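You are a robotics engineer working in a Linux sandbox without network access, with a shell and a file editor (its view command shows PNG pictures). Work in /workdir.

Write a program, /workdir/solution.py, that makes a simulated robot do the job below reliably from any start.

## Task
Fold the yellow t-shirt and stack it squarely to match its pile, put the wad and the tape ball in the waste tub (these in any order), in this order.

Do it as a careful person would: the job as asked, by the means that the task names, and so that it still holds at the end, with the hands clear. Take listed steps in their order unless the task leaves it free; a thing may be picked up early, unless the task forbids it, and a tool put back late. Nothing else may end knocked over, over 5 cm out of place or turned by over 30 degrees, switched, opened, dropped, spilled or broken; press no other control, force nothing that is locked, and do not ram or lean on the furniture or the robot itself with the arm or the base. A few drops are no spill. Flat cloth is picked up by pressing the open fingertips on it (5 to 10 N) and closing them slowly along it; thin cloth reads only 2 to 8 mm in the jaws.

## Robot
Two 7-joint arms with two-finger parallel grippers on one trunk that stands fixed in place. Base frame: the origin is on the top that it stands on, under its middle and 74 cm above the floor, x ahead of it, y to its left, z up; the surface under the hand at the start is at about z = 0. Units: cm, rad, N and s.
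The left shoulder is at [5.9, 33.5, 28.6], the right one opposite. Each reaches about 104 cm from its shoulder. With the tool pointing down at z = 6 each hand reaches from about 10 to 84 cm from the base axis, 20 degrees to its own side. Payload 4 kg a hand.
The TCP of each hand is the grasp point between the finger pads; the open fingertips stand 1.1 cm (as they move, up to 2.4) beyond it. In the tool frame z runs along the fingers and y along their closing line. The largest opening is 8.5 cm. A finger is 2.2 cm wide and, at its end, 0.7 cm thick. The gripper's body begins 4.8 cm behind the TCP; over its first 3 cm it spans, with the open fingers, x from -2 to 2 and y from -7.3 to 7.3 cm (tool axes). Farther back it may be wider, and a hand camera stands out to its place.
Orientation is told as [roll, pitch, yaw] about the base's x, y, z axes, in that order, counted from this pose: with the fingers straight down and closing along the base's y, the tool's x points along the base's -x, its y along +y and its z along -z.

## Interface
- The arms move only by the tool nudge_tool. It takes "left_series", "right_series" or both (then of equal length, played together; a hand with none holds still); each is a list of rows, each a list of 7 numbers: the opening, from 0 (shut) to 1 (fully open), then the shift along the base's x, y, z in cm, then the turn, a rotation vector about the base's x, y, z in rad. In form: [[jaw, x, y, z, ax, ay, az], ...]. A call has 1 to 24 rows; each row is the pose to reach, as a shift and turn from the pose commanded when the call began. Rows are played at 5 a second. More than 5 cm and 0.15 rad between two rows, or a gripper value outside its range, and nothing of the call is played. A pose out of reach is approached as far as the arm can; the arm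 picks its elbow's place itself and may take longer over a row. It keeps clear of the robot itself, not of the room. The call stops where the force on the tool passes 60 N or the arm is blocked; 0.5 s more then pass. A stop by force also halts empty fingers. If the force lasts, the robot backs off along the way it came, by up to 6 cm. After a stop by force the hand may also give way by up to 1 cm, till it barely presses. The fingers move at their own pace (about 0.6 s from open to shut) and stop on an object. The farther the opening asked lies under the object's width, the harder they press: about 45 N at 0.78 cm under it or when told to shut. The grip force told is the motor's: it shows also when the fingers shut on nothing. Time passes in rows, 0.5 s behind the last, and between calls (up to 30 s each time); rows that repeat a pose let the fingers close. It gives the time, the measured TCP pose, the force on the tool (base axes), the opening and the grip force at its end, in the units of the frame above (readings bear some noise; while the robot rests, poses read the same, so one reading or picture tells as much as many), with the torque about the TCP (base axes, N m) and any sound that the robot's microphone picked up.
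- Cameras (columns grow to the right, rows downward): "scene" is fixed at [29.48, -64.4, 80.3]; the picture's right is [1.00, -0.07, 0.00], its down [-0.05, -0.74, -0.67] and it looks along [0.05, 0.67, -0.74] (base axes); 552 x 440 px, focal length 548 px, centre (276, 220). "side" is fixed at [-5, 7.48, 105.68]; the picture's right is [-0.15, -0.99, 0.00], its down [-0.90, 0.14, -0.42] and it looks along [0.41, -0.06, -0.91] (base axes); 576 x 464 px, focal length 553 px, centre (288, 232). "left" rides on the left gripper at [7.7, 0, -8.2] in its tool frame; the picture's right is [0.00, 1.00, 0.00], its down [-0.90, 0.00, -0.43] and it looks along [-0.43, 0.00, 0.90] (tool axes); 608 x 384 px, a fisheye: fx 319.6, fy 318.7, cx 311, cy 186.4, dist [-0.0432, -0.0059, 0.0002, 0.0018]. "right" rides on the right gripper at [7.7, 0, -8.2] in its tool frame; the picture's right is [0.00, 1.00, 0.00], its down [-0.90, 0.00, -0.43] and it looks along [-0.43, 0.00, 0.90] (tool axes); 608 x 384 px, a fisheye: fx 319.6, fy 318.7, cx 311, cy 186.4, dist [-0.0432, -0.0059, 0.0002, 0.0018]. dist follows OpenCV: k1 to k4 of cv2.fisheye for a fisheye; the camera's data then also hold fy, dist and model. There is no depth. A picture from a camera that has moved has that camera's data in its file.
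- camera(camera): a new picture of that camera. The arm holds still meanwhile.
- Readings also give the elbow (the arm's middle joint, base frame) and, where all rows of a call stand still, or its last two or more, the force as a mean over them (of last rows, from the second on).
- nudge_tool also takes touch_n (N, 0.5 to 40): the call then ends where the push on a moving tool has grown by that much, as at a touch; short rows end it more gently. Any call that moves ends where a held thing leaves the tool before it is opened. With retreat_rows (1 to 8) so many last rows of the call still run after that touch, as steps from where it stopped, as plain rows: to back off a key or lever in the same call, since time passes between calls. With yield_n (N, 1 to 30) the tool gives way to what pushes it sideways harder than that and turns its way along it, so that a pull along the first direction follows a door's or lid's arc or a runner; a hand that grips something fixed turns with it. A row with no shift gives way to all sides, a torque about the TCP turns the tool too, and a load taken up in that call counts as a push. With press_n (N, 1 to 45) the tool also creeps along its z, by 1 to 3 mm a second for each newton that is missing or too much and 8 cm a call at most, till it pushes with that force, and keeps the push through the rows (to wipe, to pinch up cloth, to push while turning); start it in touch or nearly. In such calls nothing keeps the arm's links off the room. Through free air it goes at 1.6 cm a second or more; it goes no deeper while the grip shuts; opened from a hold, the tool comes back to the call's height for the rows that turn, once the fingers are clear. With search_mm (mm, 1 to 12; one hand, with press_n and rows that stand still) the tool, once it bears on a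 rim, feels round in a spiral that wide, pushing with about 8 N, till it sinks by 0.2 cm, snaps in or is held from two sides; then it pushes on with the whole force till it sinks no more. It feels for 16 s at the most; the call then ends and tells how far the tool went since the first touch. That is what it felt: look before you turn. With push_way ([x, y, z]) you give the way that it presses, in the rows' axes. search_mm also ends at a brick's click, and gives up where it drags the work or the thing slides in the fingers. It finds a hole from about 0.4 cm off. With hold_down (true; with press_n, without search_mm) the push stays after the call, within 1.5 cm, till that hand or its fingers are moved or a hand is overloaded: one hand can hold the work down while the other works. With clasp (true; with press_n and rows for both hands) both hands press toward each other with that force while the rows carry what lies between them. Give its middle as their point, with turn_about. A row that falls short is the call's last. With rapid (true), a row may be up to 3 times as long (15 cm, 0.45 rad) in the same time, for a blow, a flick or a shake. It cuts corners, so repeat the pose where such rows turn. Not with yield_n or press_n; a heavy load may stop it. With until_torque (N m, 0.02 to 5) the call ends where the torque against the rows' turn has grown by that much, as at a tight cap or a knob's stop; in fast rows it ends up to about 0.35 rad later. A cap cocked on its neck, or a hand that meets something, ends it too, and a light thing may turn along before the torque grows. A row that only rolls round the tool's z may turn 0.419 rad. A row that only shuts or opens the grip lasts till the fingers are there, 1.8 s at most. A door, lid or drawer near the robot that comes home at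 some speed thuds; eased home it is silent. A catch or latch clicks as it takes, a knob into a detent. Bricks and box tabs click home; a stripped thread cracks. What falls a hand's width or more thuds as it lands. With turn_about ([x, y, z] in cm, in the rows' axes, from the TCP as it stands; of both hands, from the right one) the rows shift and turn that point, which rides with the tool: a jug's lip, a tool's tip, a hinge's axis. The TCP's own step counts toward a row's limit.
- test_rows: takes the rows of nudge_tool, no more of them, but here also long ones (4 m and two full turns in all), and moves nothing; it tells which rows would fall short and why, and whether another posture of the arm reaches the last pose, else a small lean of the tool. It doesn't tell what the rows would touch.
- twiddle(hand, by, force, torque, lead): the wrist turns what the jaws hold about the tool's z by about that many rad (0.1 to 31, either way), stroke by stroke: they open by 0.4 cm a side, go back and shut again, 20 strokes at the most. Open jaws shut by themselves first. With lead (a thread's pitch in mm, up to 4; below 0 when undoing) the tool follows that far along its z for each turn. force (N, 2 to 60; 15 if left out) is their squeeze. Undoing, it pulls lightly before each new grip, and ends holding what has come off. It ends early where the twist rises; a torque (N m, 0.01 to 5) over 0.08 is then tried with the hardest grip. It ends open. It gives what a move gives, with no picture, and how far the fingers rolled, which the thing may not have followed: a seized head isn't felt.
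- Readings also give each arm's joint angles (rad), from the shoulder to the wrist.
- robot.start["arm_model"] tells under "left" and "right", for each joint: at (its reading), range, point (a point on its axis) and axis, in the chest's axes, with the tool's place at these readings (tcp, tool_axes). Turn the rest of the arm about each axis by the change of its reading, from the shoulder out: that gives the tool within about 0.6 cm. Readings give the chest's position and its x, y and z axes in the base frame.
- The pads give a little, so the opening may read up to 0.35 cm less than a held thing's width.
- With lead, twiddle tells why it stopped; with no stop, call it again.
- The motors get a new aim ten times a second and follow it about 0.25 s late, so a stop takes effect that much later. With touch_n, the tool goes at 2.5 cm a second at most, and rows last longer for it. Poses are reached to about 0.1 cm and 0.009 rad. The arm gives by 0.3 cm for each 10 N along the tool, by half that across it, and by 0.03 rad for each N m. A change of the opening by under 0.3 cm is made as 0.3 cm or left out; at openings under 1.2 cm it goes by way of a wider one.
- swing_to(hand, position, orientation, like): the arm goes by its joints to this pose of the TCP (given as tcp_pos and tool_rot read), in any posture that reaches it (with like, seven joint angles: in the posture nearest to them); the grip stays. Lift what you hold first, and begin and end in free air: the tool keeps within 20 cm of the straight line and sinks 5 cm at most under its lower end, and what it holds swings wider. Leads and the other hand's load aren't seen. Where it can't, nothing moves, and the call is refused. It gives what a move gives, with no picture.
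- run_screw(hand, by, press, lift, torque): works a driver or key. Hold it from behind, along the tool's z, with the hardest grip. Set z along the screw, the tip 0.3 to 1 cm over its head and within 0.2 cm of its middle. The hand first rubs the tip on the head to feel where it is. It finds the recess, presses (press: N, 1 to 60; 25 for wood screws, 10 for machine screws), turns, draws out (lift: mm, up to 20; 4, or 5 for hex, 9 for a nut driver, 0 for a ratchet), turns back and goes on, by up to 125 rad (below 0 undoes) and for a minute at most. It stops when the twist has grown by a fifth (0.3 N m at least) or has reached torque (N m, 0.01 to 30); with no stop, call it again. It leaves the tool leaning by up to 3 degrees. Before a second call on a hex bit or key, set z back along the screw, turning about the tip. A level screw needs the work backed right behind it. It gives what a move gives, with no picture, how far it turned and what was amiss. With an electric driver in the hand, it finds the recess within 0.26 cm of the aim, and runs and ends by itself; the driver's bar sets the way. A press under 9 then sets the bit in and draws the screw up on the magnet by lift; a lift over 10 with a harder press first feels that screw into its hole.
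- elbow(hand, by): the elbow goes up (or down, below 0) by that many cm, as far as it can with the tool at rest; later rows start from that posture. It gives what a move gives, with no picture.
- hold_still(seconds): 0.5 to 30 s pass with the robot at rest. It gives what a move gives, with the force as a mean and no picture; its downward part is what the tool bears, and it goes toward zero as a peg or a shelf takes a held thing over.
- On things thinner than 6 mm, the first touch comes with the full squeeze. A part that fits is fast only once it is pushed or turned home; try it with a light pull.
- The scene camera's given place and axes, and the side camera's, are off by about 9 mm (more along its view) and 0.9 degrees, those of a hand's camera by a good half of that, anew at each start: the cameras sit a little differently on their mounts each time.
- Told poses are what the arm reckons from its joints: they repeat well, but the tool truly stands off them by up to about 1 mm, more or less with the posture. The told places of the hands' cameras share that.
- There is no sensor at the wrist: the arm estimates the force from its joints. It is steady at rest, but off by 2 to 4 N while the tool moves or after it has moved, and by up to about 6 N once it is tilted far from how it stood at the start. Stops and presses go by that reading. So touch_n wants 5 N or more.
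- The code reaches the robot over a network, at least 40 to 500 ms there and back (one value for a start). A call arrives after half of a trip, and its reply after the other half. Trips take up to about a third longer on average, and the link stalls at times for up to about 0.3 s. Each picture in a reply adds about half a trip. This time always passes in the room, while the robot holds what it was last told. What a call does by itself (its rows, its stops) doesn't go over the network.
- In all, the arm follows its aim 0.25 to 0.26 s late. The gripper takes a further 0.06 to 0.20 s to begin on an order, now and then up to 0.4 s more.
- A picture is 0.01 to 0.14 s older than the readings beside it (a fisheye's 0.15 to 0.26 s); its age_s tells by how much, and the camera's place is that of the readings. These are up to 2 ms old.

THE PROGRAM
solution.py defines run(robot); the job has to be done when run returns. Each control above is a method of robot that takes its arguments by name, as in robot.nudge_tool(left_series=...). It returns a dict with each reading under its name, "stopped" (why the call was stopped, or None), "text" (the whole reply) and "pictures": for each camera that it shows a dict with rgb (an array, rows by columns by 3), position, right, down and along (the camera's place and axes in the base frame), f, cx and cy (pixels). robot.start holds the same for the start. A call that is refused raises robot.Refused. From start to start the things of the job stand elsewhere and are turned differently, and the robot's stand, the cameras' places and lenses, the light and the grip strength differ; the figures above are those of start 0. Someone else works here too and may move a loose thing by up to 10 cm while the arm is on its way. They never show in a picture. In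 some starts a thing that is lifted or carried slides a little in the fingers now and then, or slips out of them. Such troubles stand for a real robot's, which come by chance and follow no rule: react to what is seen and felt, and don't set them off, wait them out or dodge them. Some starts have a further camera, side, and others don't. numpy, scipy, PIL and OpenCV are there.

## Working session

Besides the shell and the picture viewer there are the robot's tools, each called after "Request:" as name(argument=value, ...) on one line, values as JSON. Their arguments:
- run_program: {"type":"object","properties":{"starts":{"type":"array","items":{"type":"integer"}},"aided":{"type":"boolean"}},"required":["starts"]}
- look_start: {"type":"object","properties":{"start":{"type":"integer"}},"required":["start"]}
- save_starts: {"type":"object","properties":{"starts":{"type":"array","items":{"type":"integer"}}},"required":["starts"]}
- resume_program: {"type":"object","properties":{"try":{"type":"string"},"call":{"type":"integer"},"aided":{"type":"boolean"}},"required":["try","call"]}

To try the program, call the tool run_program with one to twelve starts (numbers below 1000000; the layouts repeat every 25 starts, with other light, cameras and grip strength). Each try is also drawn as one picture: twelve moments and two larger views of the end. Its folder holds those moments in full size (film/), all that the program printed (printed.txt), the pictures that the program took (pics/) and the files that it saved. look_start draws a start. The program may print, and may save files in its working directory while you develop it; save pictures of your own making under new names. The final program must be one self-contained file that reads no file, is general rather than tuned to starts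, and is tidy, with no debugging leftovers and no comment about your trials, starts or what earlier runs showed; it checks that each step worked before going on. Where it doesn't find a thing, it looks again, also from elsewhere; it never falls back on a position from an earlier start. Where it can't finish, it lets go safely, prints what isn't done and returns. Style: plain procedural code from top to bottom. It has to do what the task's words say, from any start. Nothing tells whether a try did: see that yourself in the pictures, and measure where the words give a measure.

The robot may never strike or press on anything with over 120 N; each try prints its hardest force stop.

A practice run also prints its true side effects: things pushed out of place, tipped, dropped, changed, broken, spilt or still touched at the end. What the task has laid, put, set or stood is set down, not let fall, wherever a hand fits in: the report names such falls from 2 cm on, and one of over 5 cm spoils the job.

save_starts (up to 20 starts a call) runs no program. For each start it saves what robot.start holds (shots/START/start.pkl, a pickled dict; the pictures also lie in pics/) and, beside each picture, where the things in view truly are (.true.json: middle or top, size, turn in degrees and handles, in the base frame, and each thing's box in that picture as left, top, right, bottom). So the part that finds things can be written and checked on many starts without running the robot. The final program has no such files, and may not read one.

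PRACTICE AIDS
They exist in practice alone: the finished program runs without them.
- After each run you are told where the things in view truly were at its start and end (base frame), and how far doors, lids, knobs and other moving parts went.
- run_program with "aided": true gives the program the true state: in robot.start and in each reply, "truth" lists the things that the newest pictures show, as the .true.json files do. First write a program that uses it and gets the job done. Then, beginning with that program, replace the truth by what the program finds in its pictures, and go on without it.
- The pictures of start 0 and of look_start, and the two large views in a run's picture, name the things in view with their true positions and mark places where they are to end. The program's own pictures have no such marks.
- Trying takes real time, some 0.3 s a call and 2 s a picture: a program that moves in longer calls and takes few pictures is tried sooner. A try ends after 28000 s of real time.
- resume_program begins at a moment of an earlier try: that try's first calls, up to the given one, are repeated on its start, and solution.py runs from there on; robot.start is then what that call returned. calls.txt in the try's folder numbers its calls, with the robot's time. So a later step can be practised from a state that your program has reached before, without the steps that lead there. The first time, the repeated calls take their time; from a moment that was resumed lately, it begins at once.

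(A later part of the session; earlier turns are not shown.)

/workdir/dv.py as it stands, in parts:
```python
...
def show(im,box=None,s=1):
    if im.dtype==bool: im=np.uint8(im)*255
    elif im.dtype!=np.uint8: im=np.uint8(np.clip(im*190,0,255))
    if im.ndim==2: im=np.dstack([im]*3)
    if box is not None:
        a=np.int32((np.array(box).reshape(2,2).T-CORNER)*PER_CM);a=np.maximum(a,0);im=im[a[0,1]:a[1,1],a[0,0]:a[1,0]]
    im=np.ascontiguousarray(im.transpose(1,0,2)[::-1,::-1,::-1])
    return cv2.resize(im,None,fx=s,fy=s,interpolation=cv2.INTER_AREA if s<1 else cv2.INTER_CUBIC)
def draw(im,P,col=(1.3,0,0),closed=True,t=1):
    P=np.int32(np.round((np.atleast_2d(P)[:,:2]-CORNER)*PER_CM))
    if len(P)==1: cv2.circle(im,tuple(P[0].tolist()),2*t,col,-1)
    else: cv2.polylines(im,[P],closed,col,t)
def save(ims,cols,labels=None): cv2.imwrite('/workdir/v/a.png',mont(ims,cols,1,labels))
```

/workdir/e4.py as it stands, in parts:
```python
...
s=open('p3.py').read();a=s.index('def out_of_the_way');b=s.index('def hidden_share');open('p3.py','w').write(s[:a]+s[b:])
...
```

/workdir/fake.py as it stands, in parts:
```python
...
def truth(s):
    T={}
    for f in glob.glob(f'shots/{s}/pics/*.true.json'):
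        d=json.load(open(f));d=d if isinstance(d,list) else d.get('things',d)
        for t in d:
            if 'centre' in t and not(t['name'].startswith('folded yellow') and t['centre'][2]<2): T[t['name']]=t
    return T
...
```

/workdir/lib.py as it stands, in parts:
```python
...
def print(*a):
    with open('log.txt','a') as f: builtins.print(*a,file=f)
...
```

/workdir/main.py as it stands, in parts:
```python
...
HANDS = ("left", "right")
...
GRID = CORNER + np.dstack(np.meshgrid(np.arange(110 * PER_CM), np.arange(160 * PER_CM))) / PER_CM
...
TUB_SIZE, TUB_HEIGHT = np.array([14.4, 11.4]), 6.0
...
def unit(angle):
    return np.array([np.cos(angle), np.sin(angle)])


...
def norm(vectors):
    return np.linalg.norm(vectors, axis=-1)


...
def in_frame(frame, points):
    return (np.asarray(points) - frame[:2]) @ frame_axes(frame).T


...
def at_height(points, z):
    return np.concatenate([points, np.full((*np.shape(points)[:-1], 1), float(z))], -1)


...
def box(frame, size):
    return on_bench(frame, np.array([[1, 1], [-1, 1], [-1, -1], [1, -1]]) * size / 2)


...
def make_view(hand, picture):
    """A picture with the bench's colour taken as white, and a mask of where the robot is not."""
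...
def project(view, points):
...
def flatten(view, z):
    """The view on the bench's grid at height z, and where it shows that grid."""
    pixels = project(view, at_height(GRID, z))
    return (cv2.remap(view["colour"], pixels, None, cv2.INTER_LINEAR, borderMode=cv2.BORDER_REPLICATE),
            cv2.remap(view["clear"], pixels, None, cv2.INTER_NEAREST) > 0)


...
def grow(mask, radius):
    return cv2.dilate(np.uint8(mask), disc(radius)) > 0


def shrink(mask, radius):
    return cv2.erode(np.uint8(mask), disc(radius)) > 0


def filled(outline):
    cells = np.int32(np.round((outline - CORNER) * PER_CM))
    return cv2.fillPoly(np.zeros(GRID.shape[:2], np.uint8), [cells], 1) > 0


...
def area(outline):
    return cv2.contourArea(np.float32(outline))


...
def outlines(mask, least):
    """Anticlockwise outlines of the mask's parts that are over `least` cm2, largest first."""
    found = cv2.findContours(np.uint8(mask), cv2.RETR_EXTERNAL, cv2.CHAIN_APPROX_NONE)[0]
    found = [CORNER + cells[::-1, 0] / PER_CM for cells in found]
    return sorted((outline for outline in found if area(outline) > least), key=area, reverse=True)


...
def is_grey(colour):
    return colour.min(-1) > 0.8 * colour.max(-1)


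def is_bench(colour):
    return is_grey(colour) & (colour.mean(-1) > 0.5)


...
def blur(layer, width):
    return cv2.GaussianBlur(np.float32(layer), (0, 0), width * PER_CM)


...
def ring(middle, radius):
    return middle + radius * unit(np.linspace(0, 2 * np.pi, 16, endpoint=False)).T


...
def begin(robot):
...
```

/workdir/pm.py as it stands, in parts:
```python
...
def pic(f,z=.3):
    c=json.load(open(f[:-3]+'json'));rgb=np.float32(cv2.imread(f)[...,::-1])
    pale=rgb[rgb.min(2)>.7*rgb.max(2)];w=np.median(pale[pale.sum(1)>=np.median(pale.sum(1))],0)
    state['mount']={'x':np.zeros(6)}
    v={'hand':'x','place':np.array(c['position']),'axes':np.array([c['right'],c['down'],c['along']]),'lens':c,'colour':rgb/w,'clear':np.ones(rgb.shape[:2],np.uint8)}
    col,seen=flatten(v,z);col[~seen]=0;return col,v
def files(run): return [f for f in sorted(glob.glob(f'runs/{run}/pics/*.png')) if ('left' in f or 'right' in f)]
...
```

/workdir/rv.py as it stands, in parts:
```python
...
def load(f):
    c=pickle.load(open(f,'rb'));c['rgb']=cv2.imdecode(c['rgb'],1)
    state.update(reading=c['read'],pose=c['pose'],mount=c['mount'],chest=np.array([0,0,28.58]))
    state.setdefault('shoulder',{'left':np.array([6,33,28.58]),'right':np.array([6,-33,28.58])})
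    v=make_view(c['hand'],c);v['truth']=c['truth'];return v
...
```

View /workdir/v/a.png

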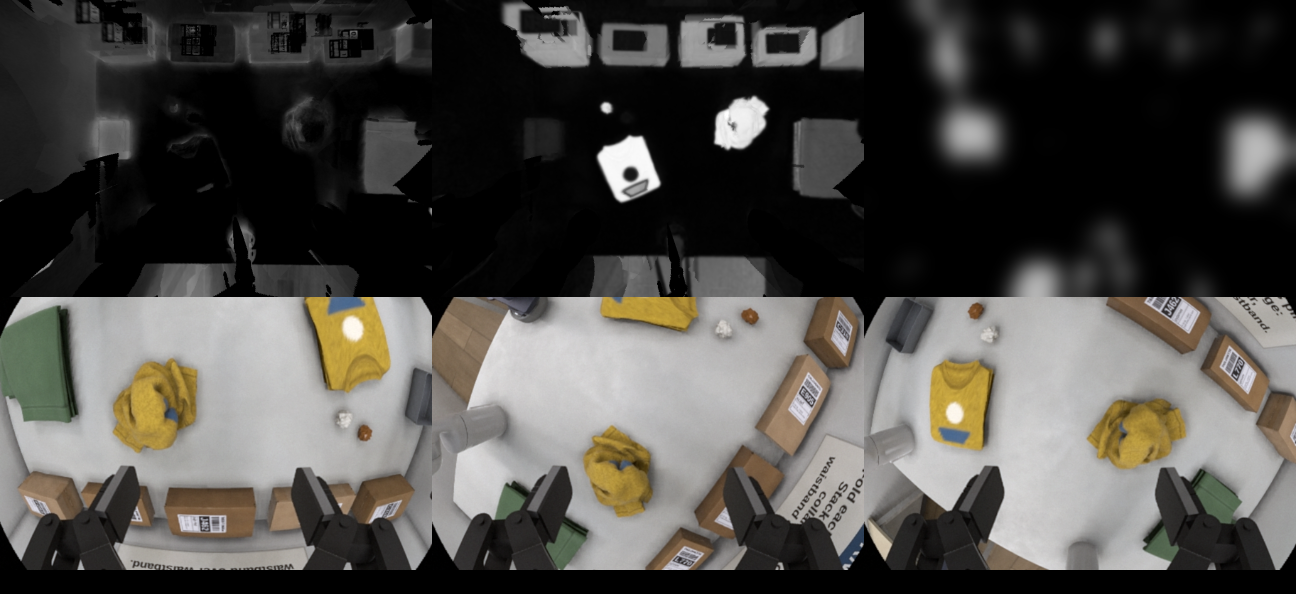

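Request:
save_starts(starts=[1000,1001,1002,1003,1004,1005,1006,1007,1008,1009,1010,1011,1012,1013,1014,1015,1016,1017,1018,1019])

```text
shots/1000: start.pkl, pics/000_scene.true.json, pics/000_right.true.json, pics/000_left.true.json, pics/000_side.true.json
shots/1001: start.pkl, pics/000_scene.true.json, pics/000_right.true.json, pics/000_left.true.json, pics/000_side.true.json
shots/1002: start.pkl, pics/000_scene.true.json, pics/000_right.true.json, pics/000_left.true.json, pics/000_side.true.json
shots/1003: start.pkl, pics/000_scene.true.json, pics/000_right.true.json, pics/000_left.true.json, pics/000_side.true.json
shots/1004: start.pkl, pics/000_scene.true.json, pics/000_right.true.json, pics/000_left.true.json, pics/000_side.true.json
shots/1005: start.pkl, pics/000_scene.true.json, pics/000_right.true.json, pics/000_left.true.json, pics/000_side.true.json
shots/1006: start.pkl, pics/000_scene.true.json, pics/000_right.true.json, pics/000_left.true.json, pics/000_side.true.json
shots/1007: start.pkl, pics/000_scene.true.json, pics/000_right.true.json, pics/000_left.true.json, pics/000_side.true.json
shots/1008: start.pkl, pics/000_scene.true.json, pics/000_right.true.json, pics/000_left.true.json, pics/000_side.true.json
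shots/1009: start.pkl, pics/000_scene.true.json, pics/000_right.true.json, pics/000_left.true.json, pics/000_side.true.json
shots/1010: start.pkl, pics/000_scene.true.json, pics/000_right.true.json, pics/000_left.true.json, pics/000_side.true.json
shots/1011: start.pkl, pics/000_scene.true.json, pics/000_right.true.json, pics/000_left.true.json, pics/000_side.true.json
shots/1012: start.pkl, pics/000_scene.true.json, pics/000_right.true.json, pics/000_left.true.json, pics/000_side.true.json
shots/1013: start.pkl, pics/000_scene.true.json, pics/000_right.true.json, pics/000_left.true.json, pics/000_side.true.json
shots/1014: start.pkl, pics/000_scene.true.json, pics/000_right.true.json, pics/000_left.true.json, pics/000_side.true.json
shots/1015: start.pkl, pics/000_scene.true.json, pics/000_right.true.json, pics/000_left.true.json, pics/000_side.true.json
shots/1016: start.pkl, pics/000_scene.true.json, pics/000_right.true.json, pics/000_left.true.json, pics/000_side.true.json
shots/1017: start.pkl, pics/000_scene.true.json, pics/000_right.true.json, pics/000_left.true.json, pics/000_side.true.json
shots/1018: start.pkl, pics/000_scene.true.json, pics/000_right.true.json, pics/000_left.true.json, pics/000_side.true.json
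shots/1019: start.pkl, pics/000_scene.true.json, pics/000_right.true.json, pics/000_left.true.json, pics/000_side.true.json
```

```bash
cd /workdir; ls shots | tr '\n' ' '
```

```text
0 1 10 1000 1001 1002 1003 1004 1005 1006 1007 1008 1009 1010 1011 1012 1013 1014 1015 1016 1017 1018 1019 11 12 13 14 15 16 17 18 19 2 20 21 22 23 24 25 26 27 28 29 3 30 31 32 33 34 35 36 37 38 39 4 5 6 7 8 9 
```

```bash
cd /workdir && cat > t50.py <<'E'
"""colour margins over all start pictures"""
from pm import *
from fake import truth
from multiprocessing import Pool
D={int(d.split('/')[1]):d for d in glob.glob('shots/*')}
for d in sorted(glob.glob('runs/0*_start*')):
    n=int(d.split('start')[1])
    if n not in D and glob.glob(d+'/pics/000_left.png'): D[n]=d
def one(n):
    T=truth(n%25);start=pickle.load(open(f'shots/{n%25}/start.pkl','rb'));begin(type('R',(),{'start':start}));out=[]
    for h in HANDS:
        f=D[n]+f'/pics/000_{h}.png';v=make_view(h,{**json.load(open(f[:-3]+'json')),'rgb':cv2.imread(f)[...,::-1]})
        def at(name,xy,z,r):
            P=at_height(np.vstack([ring(np.array(xy),k*r) for k in(.3,.6,1)]),z);px=project(v,P[None]);c=cv2.remap(v['colour'],px,None,cv2.INTER_LINEAR)[0];s=cv2.remap(v['clear'],px,None,cv2.INTER_NEAREST)[0]
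            if s.all(): out.append((name,f'{n}{h[0]}',*np.median(c,0)))
        for k,z,r in(('yellow t-shirt',4,4),('folded yellow t-shirt',4.2,7),('tape ball',1.8,1),('waste tub',3,2),('green shorts',4.5,4),('wad',1.8,1)):
            if k in T: at(k,T[k]['centre'][:2],z,r)
        p=T['folded yellow t-shirt'];at('patch',p['centre'][:2]-8*unit(np.radians(p['yaw']+90)),4.2,.7)
    return out
with Pool(6) as p: R=sum(p.map(one,sorted(D)),[])
print(len(D),'starts')
for k in sorted({r[0] for r in R}):
    A=np.array([r[2:] for r in R if r[0]==k]);r,g,b=A.T;m=A.max(1);q=lambda x:str(np.percentile(x,[0,3,50,97,100]).round(2))
    print(k[:8],len(A),'b/g',q(b/g),'g/r',q(g/r),'b/r',q(b/r),'warm',q((np.maximum(r,g)-b)/(m+.05)),'max',q(m))
E
OMP_NUM_THREADS=1 python t50.py
```

```text
100 starts
folded y 25 b/g [0.38 0.38 0.41 0.44 0.45] g/r [0.81 0.82 0.83 0.85 0.85] b/r [0.31 0.32 0.34 0.37 0.37] warm [0.6  0.6  0.63 0.65 0.66] max [0.95 0.95 1.05 1.08 1.1 ]
green sh 2 b/g [0.77 0.77 0.78 0.78 0.78] g/r [1.24 1.24 1.25 1.26 1.26] b/r [0.97 0.97 0.97 0.97 0.97] warm [0.2  0.2  0.2  0.21 0.21] max [0.46 0.46 0.47 0.48 0.48]
patch 20 b/g [1.22 1.26 1.33 1.37 1.39] g/r [1.2  1.26 1.37 1.42 1.42] b/r [1.46 1.59 1.82 1.95 1.96] warm [-0.26 -0.26 -0.24 -0.19 -0.17] max [0.7  0.71 0.75 0.79 0.79]
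tape bal 199 b/g [0.48 0.5  0.55 0.66 0.72] g/r [0.63 0.64 0.67 0.7  0.75] b/r [0.31 0.32 0.37 0.45 0.53] warm [0.44 0.51 0.58 0.63 0.64] max [0.47 0.51 0.65 0.76 0.82]
wad 195 b/g [0.96 0.96 0.98 0.99 1.  ] g/r [0.97 0.97 0.99 1.   1.01] b/r [0.94 0.94 0.97 0.99 1.01] warm [-0.    0.01  0.03  0.06  0.06] max [0.75 0.85 1.09 1.2  1.24]
waste tu 109 b/g [1.05 1.05 1.07 1.09 1.1 ] g/r [1.02 1.02 1.04 1.06 1.08] b/r [1.08 1.08 1.12 1.14 1.19] warm [-0.08 -0.08 -0.06 -0.04 -0.04] max [0.38 0.39 0.49 0.58 0.62]
yellow t 82 b/g [0.4  0.41 0.43 0.7  0.86] g/r [0.81 0.81 0.83 1.01 1.05] b/r [0.33 0.33 0.35 0.68 0.91] warm [0.12 0.29 0.62 0.64 0.64] max [0.38 0.42 0.96 1.03 1.05]
```

```bash
cd /workdir && cat > t51.py <<'E'
"""litter detection margins over all start pictures"""
from pm import *
from fake import truth
from multiprocessing import Pool
D={int(d.split('/')[1]):d for d in glob.glob('shots/*')}
for d in sorted(glob.glob('runs/0*_start*')):
    n=int(d.split('start')[1])
    if n not in D and glob.glob(d+'/pics/000_left.png'): D[n]=d
def one(n):
    T=truth(n%25);start=pickle.load(open(f'shots/{n%25}/start.pkl','rb'));begin(type('R',(),{'start':start}));out=[]
    tub=np.r_[T['waste tub']['centre'][:2],np.radians(T['waste tub']['yaw']+90)];R=in_frame(tub,GRID)
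    ok=(R[...,0]<27)&(R[...,0]>-30)&(R[...,1]<6)&(R[...,1]>-85)&~filled(box(tub,TUB_SIZE+2))&(norm(GRID[:,:,None]-[[6,33],[6,-33],[0,0]]).min(2)>12)
    for h in HANDS:
        f=D[n]+f'/pics/000_{h}.png';v=make_view(h,{**json.load(open(f[:-3]+'json')),'rgb':cv2.imread(f)[...,::-1]})
        c,seen=flatten(v,1.8);r,g,b=np.moveaxis(c,-1,0);a=ok&shrink(seen,2)
        grey=blur(c.mean(2),.15);plain=~grow(shrink(~is_bench(c),.5),1.7)
        for tag,k,sign in(('b70','tape ball',(b<.55*r)&(g<.7*r)&(r>.2)),('b74','tape ball',(b<.6*r)&(g<.74*r)&(r>.2)),('b77','tape ball',(b<.65*r)&(g<.77*r)&(r>.2)),('wad','wad',np.minimum(abs(grey-blur(grey,.5))/.03,1)*plain)):
            s=(blur(sign,1.2)-1.5*blur(sign,4))*a;near=norm(GRID-T[k]['centre'][:2])
            if a[near<1.5].all(): out.append((tag,f'{n}{h[0]}',s[near<2].max(),s[(near>4)&(near<25)].max()))
    return out
with Pool(6) as p: R=sum(p.map(one,sorted(D)),[])
for k in sorted({r[0] for r in R}):
    Q=[r for r in R if r[0]==k];A=np.array([r[2:] for r in Q]);q=lambda x:str(np.percentile(x,[0,3,50,97,100]).round(2))
    print(k,len(A),'true',q(A[:,0]),'false',q(A[:,1]),'diff',q(A[:,0]-A[:,1]),[Q[i][1] for i in np.argsort(A[:,0]-A[:,1])[:4]])
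E
OMP_NUM_THREADS=1 python t51.py; cat > t52.py <<'E'
from pm import *
from fake import truth
A=[]
for d in sorted(glob.glob('runs/049*')+glob.glob('runs/050*')):
    run=d[5:];F=files(run)
    if len(F)<15: continue
    T=truth(int(run[9:])%25);tub=np.r_[T['waste tub']['centre'][:2],np.radians(T['waste tub']['yaw']+90)];m=filled(box(tub,TUB_SIZE-1.5));row=[]
    big=lambda x:area(outlines(x&m,0)[0]) if outlines(x&m,0) else 0
    for f in(F[-6],F[-5]):
        c=pic(f,2)[0];row+=[big(is_grey(c)&(c.mean(2)>t)) for t in(.55,.65,.75)]
    for f in(F[-2],F[-1]):
        r,g,b=np.moveaxis(pic(f,2)[0],-1,0);row+=[big((b<.55*r)&(g<.7*r)&(r>.2)),big((b<.6*r)&(g<.74*r)&(r>.2))]
    A.append(row)
print('empty .55 .65 .75 | wad .55 .65 .75 | no ball 70 74 | ball 70 74');print(np.percentile(A,[0,50,100],axis=0).round(1))
E
python t52.py
```

```text
b70 187 true [0.32 0.38 0.48 0.56 0.57] false [0.   0.   0.   0.14 0.43] diff [0.05 0.32 0.46 0.54 0.57] ['1004r', '33r', '218r', '34r']
b74 187 true [0.46 0.48 0.54 0.59 0.59] false [0.   0.   0.01 0.18 0.49] diff [0.03 0.37 0.52 0.57 0.59] ['1004r', '33r', '3r', '303r']
b77 187 true [0.51 0.52 0.57 0.6  0.61] false [0.   0.   0.02 0.21 0.51] diff [0.02 0.36 0.53 0.59 0.61] ['1004r', '33r', '26r', '3r']
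wad 186 true [0.19 0.22 0.31 0.38 0.4 ] false [0.04 0.05 0.13 0.26 0.3 ] diff [0.   0.03 0.18 0.29 0.32] ['1007r', '306r', '423r', '317r']
empty .55 .65 .75 | wad .55 .65 .75 | no ball 70 74 | ball 70 74
[[ 0.   0.   0.   7.7  6.3  4.   0.   0.   7.7  9.6]
 [ 7.   0.   0.  10.4  8.2  5.9  0.   0.  11.1 12.3]
 [43.3  0.   0.  22.9 10.7  8.6  0.   0.  12.3 13.2]]
```

```bash
cd /workdir && python - <<'E'
from pm import *
from fake import truth
ims=[];lab=[]
for d,k in(('shots/1004','tape ball'),('shots/33','tape ball'),('shots/1007','wad'),('runs/049_start306','wad'),('runs/050_start423','wad'),('runs/049_start317','wad')):
    n=int(d.replace('start','/').split('/')[-1]);h='right'
    T=truth(n%25);start=pickle.load(open(f'shots/{n%25}/start.pkl','rb'));begin(type('R',(),{'start':start}))
    tub=np.r_[T['waste tub']['centre'][:2],np.radians(T['waste tub']['yaw']+90)];R=in_frame(tub,GRID)
    ok=(R[...,0]<27)&(R[...,0]>-30)&(R[...,1]<6)&(R[...,1]>-85)&~filled(box(tub,TUB_SIZE+2))&(norm(GRID[:,:,None]-[[6,33],[6,-33],[0,0]]).min(2)>12)
    f=d+f'/pics/000_{h}.png';v=make_view(h,{**json.load(open(f[:-3]+'json')),'rgb':cv2.imread(f)[...,::-1]})
    c,seen=flatten(v,1.8);r,g,b=np.moveaxis(c,-1,0);a=ok&shrink(seen,2);grey=blur(c.mean(2),.15);plain=~grow(shrink(~is_bench(c),.5),1.7)
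    sign=np.minimum(abs(grey-blur(grey,.5))/.03,1)*plain if k=='wad' else (b<.6*r)&(g<.74*r)&(r>.2)
    near=norm(GRID-T[k]['centre'][:2]);s=(blur(sign,1.2)-1.5*blur(sign,4))*a*(near>4)*(near<25);p=GRID[np.unravel_index(s.argmax(),s.shape)]
    c=c.copy();draw(c,ring(p,3));ims.append(show(c,[p[0]-20,p[0]+20,p[1]-20,p[1]+20],.8));lab.append(f'{n} {s.max():.2f}')
save(ims,6,lab)
E
```

```text
(no output)
```

View /workdir/v/a.png

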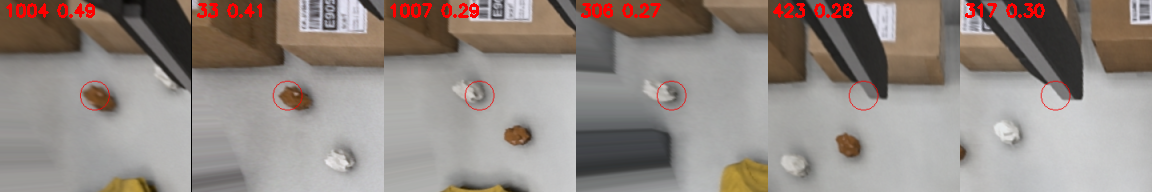

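```bash
cd /workdir && ls && wc -l p1.py p2.py p3.py p4.py && cat p1.py
```

```text
__pycache__
bak
cal.py
cm.py
cm2.py
dv.py
e1.py
e2.py
e3.py
e4.py
e5.py
e6.py
e7.py
ed.py
em.py
em2.py
exp_fold.py
exp_stack.py
fake.py
fk.sh
ikfit.py
lg.sh
lib.py
main.py
mk.py
mont.py
ov.py
ov2.py
p1.py
p2.py
p3.py
p4.py
pics
pm.py
runs
rv.py
shots
sm.sh
solution.py
start0
t1.py
t10.py
t11.py
t12.py
t13.py
t14.py
t15.py
t16.py
t17.py
t18.py
t19.py
t2.py
t20.py
t21.py
t22.py
t23.py
t24.py
t25.py
t26.py
t27.py
t28.py
t29.py
t3.py
t30.py
t31.py
t32.py
t33.py
t34.py
t35.py
t36.py
t37.py
t38.py
t39.py
t4.py
t40.py
t41.py
t42.py
t43.py
t44.py
t45.py
t46.py
t47.py
t48.py
t49.py
t5.py
t50.py
t51.py
t52.py
t6.py
t7.py
t8.py
t9.py
tr.py
v
ver
wrapdev.py
x1.py
x2.py
x3.py
x4.py
x5.py
x6.py
x7.py
x8.py
  456 p1.py
  187 p2.py
  201 p3.py
  506 p4.py
 1350 total
"""Fold the yellow t-shirt, stack it on its pile, then put the wad and the tape ball in the tub.

The shirt is lifted by its cuffs, laid out, lifted again by its hem and laid face down. Its
sides are folded in and its hem is folded up. The packet is then turned over onto the pile.
Everything is found in the pictures of the hand cameras. Lengths are in cm.

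A hand's pose is [x, y, z, yaw, lean_x, lean_y, jaw]: the place of its fingertips, its turn about
the vertical, the angle by which the fingers point away from straight down, and their opening.
A frame is [x, y, heading]; a point of the shirt is (from the collar down, to the left).
"""
import itertools

import cv2
import numpy as np
from scipy import ndimage
from scipy.optimize import least_squares
from scipy.spatial.distance import cdist
from scipy.spatial.transform import Rotation

HANDS = ("left", "right")
OTHER = {"left": "right", "right": "left"}
SIDE = {"left": 1, "right": -1}
QUARTER = np.pi / 2
UP = np.array([0.0, 0.0, 1.0])
FINGERS_DOWN = np.diag([-1.0, 1.0, -1.0])
UPPER_ARM, FOREARM, HAND, FINGERTIP = 42.1, 31.4, 33.4, 2.4
CAMERA = np.array([7.7, 0.0, -10.6])

# Balls [x, y, z, radius] that enclose the hand (tool axes, from the fingertips) and the mast.
HAND_BALLS = np.array([[0, 0, -2, 1.5], [0, 4.5, -8, 2.4], [0, -4.5, -8, 2.4], [7.7, 0, -12, 3],
                       [-4.5, 0, -15, 2.5], [0, 0, -14, 4.5], [0, 0, -20, 4.8], [0, 0, -27, 4.8]])
MAST_BALLS = np.vstack([[0, 0, 5, 5], np.linspace([0.5, 0, 10, 3], [-16, 0, 74, 3], 12)])

# Pictures are flattened onto this grid of the bench top.
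PER_CM = 6
CORNER = np.array([-20.0, -70.0])
GRID = CORNER + np.dstack(np.meshgrid(np.arange(110 * PER_CM), np.arange(160 * PER_CM))) / PER_CM

# The things of the job.
SHIRT_LENGTH, SHIRT_WIDTH, CUFF_SPAN = 43.5, 31.5, 46.0
SLEEVE_LEVEL, PATCH_LEVEL = 10.0, 17.4
HANGING_SKEW = 0.025
TUB_SIZE, TUB_HEIGHT = np.array([14.4, 11.4]), 6.0
PILE_HEIGHT, PARCEL_HEIGHT = 4.2, 9.0
LITTER = ("wad", "tape ball")
LITTER_RADIUS = 2.2
TOLERANCE = 2.5

state = {}


# ---------------------------------------------------------------------------- geometry

def unit(angle):
    return np.array([np.cos(angle), np.sin(angle)])


def heading(vector):
    return np.arctan2(vector[1], vector[0])


def wrap(angle):
    return (angle + np.pi) % (2 * np.pi) - np.pi


def norm(vectors):
    return np.linalg.norm(vectors, axis=-1)


def rotation(vector):
    return cv2.Rodrigues(np.array(vector, float))[0]


def rotation_vector(matrix):
    return Rotation.from_matrix(matrix).as_rotvec()


def frame_axes(frame):
    return np.array([unit(frame[2]), unit(frame[2] + QUARTER)])


def on_bench(frame, points):
    return frame[:2] + np.asarray(points, float) @ frame_axes(frame)


def in_frame(frame, points):
    return (np.asarray(points) - frame[:2]) @ frame_axes(frame).T


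def moved(frame, along):
    return np.r_[on_bench(frame, [along, 0]), frame[2]]


def between(left, right):
    return np.r_[(left + right) / 2, wrap(heading(left - right) - QUARTER)]


def frames_between(one, two):
    """Five frames from one to the other; the turn leads through straight ahead, never backward."""
    return np.linspace([*one[:2], wrap(one[2])], [*two[:2], wrap(two[2])], 5)


def at_height(points, z):
    return np.concatenate([points, np.full((*np.shape(points)[:-1], 1), float(z))], -1)


def rectangle(points, about):
    """Frame and size of the smallest rectangle round the points, headed nearest to `about`."""
    centre, size, angle = cv2.minAreaRect(np.float32(points))
    quarters = round(wrap(about - np.radians(angle)) / QUARTER)
    turn = about + wrap(np.radians(angle) + quarters * QUARTER - about)
    return np.array([*centre, turn]), np.array(size[::-1] if quarters % 2 else size)


def box(frame, size):
    return on_bench(frame, np.array([[1, 1], [-1, 1], [-1, -1], [1, -1]]) * size / 2)


def cheapest(choices):
    return min(choices, key=lambda choice: choice[0])


def require(condition, trouble):
    if not condition:
        raise RuntimeError(trouble)


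# ---------------------------------------------------------------------------- arm model

def pose(xy=np.nan, z=np.nan, yaw=np.nan, lean=np.nan, jaw=np.nan):
    """A pose to go to; what is left out stays as it is."""
    return np.array([*np.broadcast_to(xy, 2), z, yaw, *np.broadcast_to(lean, 2), jaw], float)


def tool_axes(q):
    """Columns: toward the hand's camera, along the closing line, along the fingers."""
    return rotation([q[5], -q[4], 0]) @ rotation(q[3] * UP) @ FINGERS_DOWN


def shoulder(hand):
    return state["shoulder"][hand]


def easy_yaw(hand, xy, yaw=None):
    """The middle of the wrist's range at a place, or the turn equal to yaw that is nearest to it."""
    middle = heading(xy - shoulder(hand)[:2]) + SIDE[hand] * np.pi
    return middle if yaw is None else middle + wrap(yaw - middle)


def elbow_and_wrist(hand, q, axes):
    """Where they are in a pose, with the elbow up."""
    wrist = q[:3] - HAND * axes[:, 2]
    span = norm(wrist - shoulder(hand))
    out = (wrist - shoulder(hand)) / span
    above = (UP - out[2] * out) / max(norm(out[:2]), 1e-6)
    cosine = min((span ** 2 + UPPER_ARM ** 2 - FOREARM ** 2) / (2 * span * UPPER_ARM), 1)
    return shoulder(hand) + UPPER_ARM * (cosine * out + np.sqrt(1 - cosine ** 2) * above), wrist


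def upright_joints(hand, q):
    """The joint angles that give a pose with the elbow up."""
    axes = tool_axes(q)
    elbow, wrist = elbow_and_wrist(hand, q, axes)
    azimuth = heading(wrist - shoulder(hand))
    upper, fore = (np.arctan2(link[:2] @ unit(azimuth), link[2])
                   for link in (elbow - shoulder(hand), wrist - elbow))
    forearm = Rotation.from_euler("ZY", [azimuth, fore]).as_matrix()
    twist, bend, roll = Rotation.from_matrix(forearm.T @ axes).as_euler("ZYZ")
    side, rough = SIDE[hand], SIDE[hand] * (easy_yaw(hand, wrist[:2]) - q[3])
    return np.array([-side * azimuth, upper, 0, wrap(fore - upper), side * twist, bend,
                     np.clip(rough + wrap(np.pi + side * roll - rough), -3, 3)])


def chain(hand, joints):
    """Points and directions of the joints' axes, the TCP and the tool's axes at given angles."""
    model = state["robot"].start["arm_model"][hand]
    turn, shift, points, directions = np.eye(3), state["chest"], [], []
    for point, axis, change in zip(model["point"], model["axis"], joints - np.array(model["at"])):
        points.append(shift + turn @ point)
        directions.append(turn @ axis)
        turn = turn @ rotation(change * np.array(axis))
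        shift = points[-1] - turn @ point
    return (np.array(points), np.array(directions), shift + turn @ model["tcp"],
            turn @ np.transpose(model["tool_axes"]))


def follow(hand, joints, q):
    """The joint angles that the arm comes to by its least motion to a nearby pose."""
    axes, free = tool_axes(q), True
    low, high = np.transpose(state["robot"].start["arm_model"][hand]["range"])
    for share in (0.5, 1, 1, 1):
        points, directions, tcp, now = chain(hand, joints)
        jacobian = np.hstack([np.cross(directions, tcp - points) / 100, directions]).T * free
        error = np.r_[(q[:3] - FINGERTIP * axes[:, 2] - tcp) / 100, rotation_vector(axes @ now.T)]
        joints = np.clip(joints + share * np.linalg.pinv(jacobian, 0.005) @ error, low, high)
        free = (joints > low) & (joints < high)
    return joints


def arm_balls(hand, q, elbow=None):
    """Balls round the hand (8), the forearm (5), the upper arm (5) and the arm's post (4)."""
    axes = tool_axes(q)
    upright, wrist = elbow_and_wrist(hand, q, axes)
    joints = np.array([wrist, upright if elbow is None else elbow, shoulder(hand),
                       shoulder(hand) * [1, 1, 0]])
    stations = np.r_[0:2:0.2, 2, 2.3, 2.6, 2.9]
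    links = np.maximum(1 - abs(stations[:, None] - np.arange(4)), 0) @ joints
    return np.vstack([np.c_[q[:3] + HAND_BALLS[:, :3] @ axes.T, HAND_BALLS[:, 3]],
                      np.c_[links, np.interp(stations, [1.2, 1.8, 2, 2.6], [5.2, 7.7, 7.7, 5.2])]])


def overlap(balls, others):
    """How deep each ball comes into the nearest of the others."""
    return (balls[:, 3:] + others[:, 3] - cdist(balls[:, :3], others[:, :3])).max(1)


def beyond(balls, limits="walls"):
    """How far each ball reaches past the limits, which are lines [normal x, normal y, distance]."""
    return (balls[:, :2] @ state[limits][:, :2].T - state[limits][:, 2]).max(1) + balls[:, 3]


def strain(poses, hands, margin=0):
    """By how much the poses pass the joints' ranges or come too near the robot and the room."""
    balls = {hand: arm_balls(hand, poses[hand]) for hand in HANDS}
    excess = []
    for hand in hands:
        q, own = poses[hand], balls[hand]
        wrist, elbow = own[8, :3], own[13, :3]
        span = norm(wrist - shoulder(hand))
        forearm = (wrist - elbow) @ tool_axes(q)
        bend = np.arctan2(norm(forearm[:2]), forearm[2])
        rough = q[3] - easy_yaw(hand, wrist[:2])
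        roll = rough + wrap(heading(forearm) - rough)
        sunk = own[1:8, 3] + 1.5 - own[1:8, 2]
        excess += [[26 - span, span - 71, 30 * (bend - 1.93), 20 * (0.3 - bend),
                    15 * (abs(roll) - 2.98), 16 - norm((wrist - shoulder(hand))[:2])],
                   overlap(own[:17], np.vstack([balls[OTHER[hand]], MAST_BALLS])) + state["clearance"] + margin,
                   overlap(own[:8], own[15:]) + 2, beyond(own) + 1.5, beyond(own[13:14]) + 4.5,
                   sunk, 4 * np.minimum(beyond(own[1:8], "parcels") + 1.5, sunk + PARCEL_HEIGHT)]
    return np.maximum(np.concatenate(excess), 0)


def ease(wanted, start=None, others=None, margin=0):
    """Lean and turn the hands as little as makes their poses reachable; also gives the cost."""
    hands = list(wanted)

    def changed(x):
        return {h: wanted[h] + np.r_[0, 0, 0, d, 0] for h, d in zip(hands, x.reshape(-1, 3))}

    def residuals(x):
        poses = changed(x)
        # Near the bench it matters most that the two fingertips keep their heights.
        tilts = [np.interp(wanted[h][2], [0.7, 1, 14], [12, 4, 2])
                 * (tool_axes(poses[h])[2, 1] - tool_axes(wanted[h])[2, 1]) for h in hands]
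        return np.r_[x * np.tile([3.5, 2.5, 2.5], len(hands)), tilts,
                     strain({**(others or state["pose"]), **poses}, hands, margin)]

    def solved(guess):
        x = np.ravel(guess)
        fit = least_squares(lambda change: residuals(x + change), 0 * x, x_scale=0.2, ftol=1e-3, max_nfev=25)
        return changed(x + fit.x), fit.cost

    fits = [solved([np.zeros(3) if start is None else start[hand] for hand in hands])]
    if start is None and fits[0][1] > 1.5:
        fits += [solved([sign * guess] * len(hands)) for guess in np.diag([1, 0.5, 0.5]) for sign in (1, -1)]
    return min(fits, key=lambda fit: fit[1])


def effort(ways, every=1, margin=0):
    """How awkward it is for the hands to take the poses of their ways, one after the other."""
    total, eased_by = 0, None
    for poses in list(zip(*ways.values()))[::every]:
        wanted = dict(zip(ways, poses))
        eased, cost = ease(wanted, eased_by, margin=margin)
        total, eased_by = total + cost, {hand: (eased[hand] - wanted[hand])[3:6] for hand in ways}
    return total


def joined(stations, period=np.pi):
    """Each hand's way through the stations, turned by as many periods as suits its wrist."""
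    ways = {hand: np.array([poses[hand] for poses in stations]) for hand in stations[0]}
    for hand, way in ways.items():
        way[:, 3] = np.unwrap(way[:, 3])
        lacking = [easy_yaw(hand, q[:2]) - q[3] for q in way]
        way[:, 3] += period * round((max(lacking) + min(lacking)) / 2 / period)
    return ways


def abreast(frame, along, spacing, z, lean=0.0):
    """Shut hands on either side of the frame's axis; a spacing below 0 swaps their sides."""
    poses = {}
    for hand in HANDS:
        inward = frame[2] - np.sign(SIDE[hand] * spacing) * QUARTER
        place = on_bench(frame, [along, SIDE[hand] * spacing / 2])
        poses[hand] = pose(place, z, inward, lean * unit(inward), 0)
    return poses


# ---------------------------------------------------------------------------- moving

def read(hand, name):
    return np.array(state["reading"][f"{hand}_{name}"], float)


def pose_of(tcp, axes, near):
    """The pose with this TCP and these axes that has the whole turns and the jaw of a nearby one."""
    fingers = axes[:, 2]
    lean = unit(heading(fingers)) * np.arccos(min(-fingers[2], 1))
    yaw = heading(-(rotation([-lean[1], lean[0], 0]) @ axes)[:, 0])
    return np.r_[tcp + FINGERTIP * fingers, near[3] + wrap(yaw - near[3]), lean, near[6]]


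def measured_pose(hand, near):
    axes = Rotation.from_euler("xyz", read(hand, "tool_rot")).as_matrix() @ FINGERS_DOWN
    return pose_of(read(hand, "tcp_pos"), axes, near)


def swing(hand, q):
    """Turn the arm's joints evenly to a pose with the elbow up; tells whether it got there."""
    if norm((q - state["pose"][hand])[:6]) < 0.2 and abs(read(hand, "joint angles")[2]) < 0.3:
        return True
    robot, axes = state["robot"], tool_axes(q)
    try:
        state["reading"] = robot.swing_to(
            hand=hand, position=(q[:3] - FINGERTIP * axes[:, 2]).tolist(),
            orientation=Rotation.from_matrix(axes @ FINGERS_DOWN).as_euler("xyz").tolist(),
            like=upright_joints(hand, q).tolist())
    except robot.Refused:
        return False
    state["pose"][hand] = measured_pose(hand, np.r_[q[:6], state["pose"][hand][6]])
    return not state["reading"]["stopped"]


def safe_rows(hand, poses):
    """How many of the poses can be played before the elbow drifts too far, or toward a wall."""
    joints = read(hand, "joint angles")
    drift = max(abs(joints[2]) + 0.3, 0.9)
    for count, q in enumerate(poses):
        joints = follow(hand, joints, q)
        elbows = [chain(hand, joints)[0][3], elbow_and_wrist(hand, q, tool_axes(q))[0]]
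        depth, least = beyond(at_height(elbows, 8.5))
        if depth > max(least + 1.5, 0) or (abs(joints[2]) > drift and q[2] > 8 and count):
            return count
    return len(poses)


def row(start, q):
    before, after = tool_axes(start), tool_axes(q)
    shift = q[:3] - start[:3] - FINGERTIP * (after - before)[:, 2]
    return np.r_[np.clip(q[6] / 8.5, 0, 1), shift, rotation_vector(after @ before.T)]


def play(steps, **options):
    """Send the poses in as few calls as may be; tells whether the last one was reached."""
    hands, start = list(steps[0]), dict(state["pose"])
    while steps:
        batch = steps[:1] + list(itertools.takewhile(
            lambda step: all(norm((step[h] - start[h])[3:6]) < 2.5 for h in hands), steps[1:24]))
        for hand in hands:
            poses = [step[hand] for step in batch]
            aloft = state["pose"][hand][2] > 9
            if safe_rows(hand, poses) < (len(poses) if aloft else 1):
                state["reading"] = state["robot"].elbow(hand=hand, by=30)
                if aloft:
                    swing(hand, state["pose"][hand])
            batch = batch[:max(safe_rows(hand, poses), 1)]
        series = {f"{h}_series": [row(start[h], step[h]).tolist() for step in batch] for h in hands}
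        state["reading"] = state["robot"].nudge_tool(**series, **options)
        start, steps = batch[-1], steps[len(batch):]
        reached = {hand: measured_pose(hand, start[hand]) for hand in hands}
        state["pose"].update(reached)
        if state["reading"]["stopped"] or any(norm((reached[h] - start[h])[:3]) > 1.5 for h in hands):
            state["wanted"].update(reached)
            return False
    return True


def move(ways, step=4.5, turn=0.13, **options):
    """Take the hands together through their lists of poses, by at most `step` cm a row."""
    hands = list(ways)
    wanted = {hand: state["wanted"][hand] for hand in hands}
    steps = [{hand: state["pose"][hand] for hand in hands}]
    eased_by = {h: np.clip(steps[0][h] - wanted[h], -1.4, 1.4)[3:6] for h in hands}
    for goals in zip(*ways.values()):
        goal = {h: np.where(np.isnan(q), wanted[h], q) for h, q in zip(hands, goals)}
        change = {h: goal[h] - wanted[h] for h in hands}
        knots = max(max(norm(d[:3]) / step, norm(d[3:6]) / turn) for d in change.values()) / 1.9
        for share in np.linspace(0, 1, int(knots) + 2)[1:]:
            knot = {h: wanted[h] + share * change[h] for h in hands}
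            eased, last = ease(knot, eased_by)[0], steps[-1]
            eased_by = {h: (eased[h] - knot[h])[3:6] for h in hands}
            jumps = [row(last[h], eased[h]) for h in hands]
            rows = max(max(norm(jump[1:4]) / step, norm(jump[4:]) / turn) for jump in jumps)
            steps += [{h: last[h] + part * (eased[h] - last[h]) for h in hands}
                      for part in np.linspace(0, 1, int(rows) + 2)[1:]]
        wanted = goal
    state["wanted"].update(wanted)
    return play(steps[1:], **options)


def resting_pose(hand, outward, roll=0):
    xy = shoulder(hand)[:2] + 38 * unit(SIDE[hand] * outward)
    return pose(xy, 18, easy_yaw(hand, xy) - SIDE[hand] * roll, 0, state["pose"][hand][6])


def out_of_the_way(hand, place):
    """A resting pose in which the arm leaves a place free and the hand has room to turn."""
    choices = []
    for outward in np.radians(np.arange(-40, 71, 10)):
        q = resting_pose(hand, outward)
        balls = arm_balls(hand, q)[:15]
        needed = np.linspace(place, shoulder(OTHER[hand])[:2], 6)
        distance = min(norm(balls[:, :2] - place).min(), cdist(balls[:, :2], needed).min() + 12, 38)
        choices.append((5 * max(beyond(balls[:1])[0] + 11, 0) - distance + 2 * abs(outward), q))
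    return cheapest(choices)[1]


def route_cost(route):
    """How long and how tight a route of swings, each a hand and its pose, is."""
    poses, cost = dict(state["pose"]), 0
    for hand, q in route:
        path = np.linspace(upright_joints(hand, poses[hand]), upright_joints(hand, q), 14)
        cost += 0.2 + 0.3 * np.ptp(path, 0).max()
        for joints in path[1:-1] if np.ptp(path, 0).max() > 0.05 else []:
            poses[hand] = pose_of(*chain(hand, joints)[2:], poses[hand])
            cost += (strain(poses, [hand])[6:] ** 2).sum() + max(11 - poses[hand][2], 0) ** 2
        poses[hand] = q
    return cost


def routes_to(goals):
    """Routes to the goals, the best first; the later ones lean the hands farther off the robot."""
    for margin in (0, 3.5, 7.5):
        ends, routes = {**state["pose"], **ease(goals, margin=margin)[0]}, []
        for first, second in itertools.permutations(HANDS):
            apart = pose(12 * unit(heading(ends[second] - ends[first])), 4, 0, 0, 0)
            waits = [state["pose"][second], out_of_the_way(second, ends[first][:2]),
                     ease({second: ends[second] + apart}, others=ends)[0][second]]
            detours = [ends[first]] + [resting_pose(first, -0.4, upright_joints(first, poses[first])[6])
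                                       for poses in (state["pose"], ends)]
            routes += [[(second, wait), (first, detour), (first, ends[first]), (second, ends[second])]
                       for wait, detour in itertools.product(waits, detours)]
        yield from sorted(routes, key=route_cost)[:4]


def travel(goals):
    """Bring the hands to their poses, above the things on the bench and clear of each other."""
    low = [hand for hand in HANDS if state["pose"][hand][2] < 13]
    if low:
        move({hand: [pose(z=14)] for hand in low})
    require(any(all(swing(*leg) for leg in route) for route in routes_to(goals)),
            "a hand cannot get to its place")
    if any(state["pose"][hand][6] != q[6] for hand, q in goals.items()):
        play([{hand: np.r_[state["pose"][hand][:6], q[6]] for hand, q in goals.items()}])
    state["wanted"].update(goals)
```

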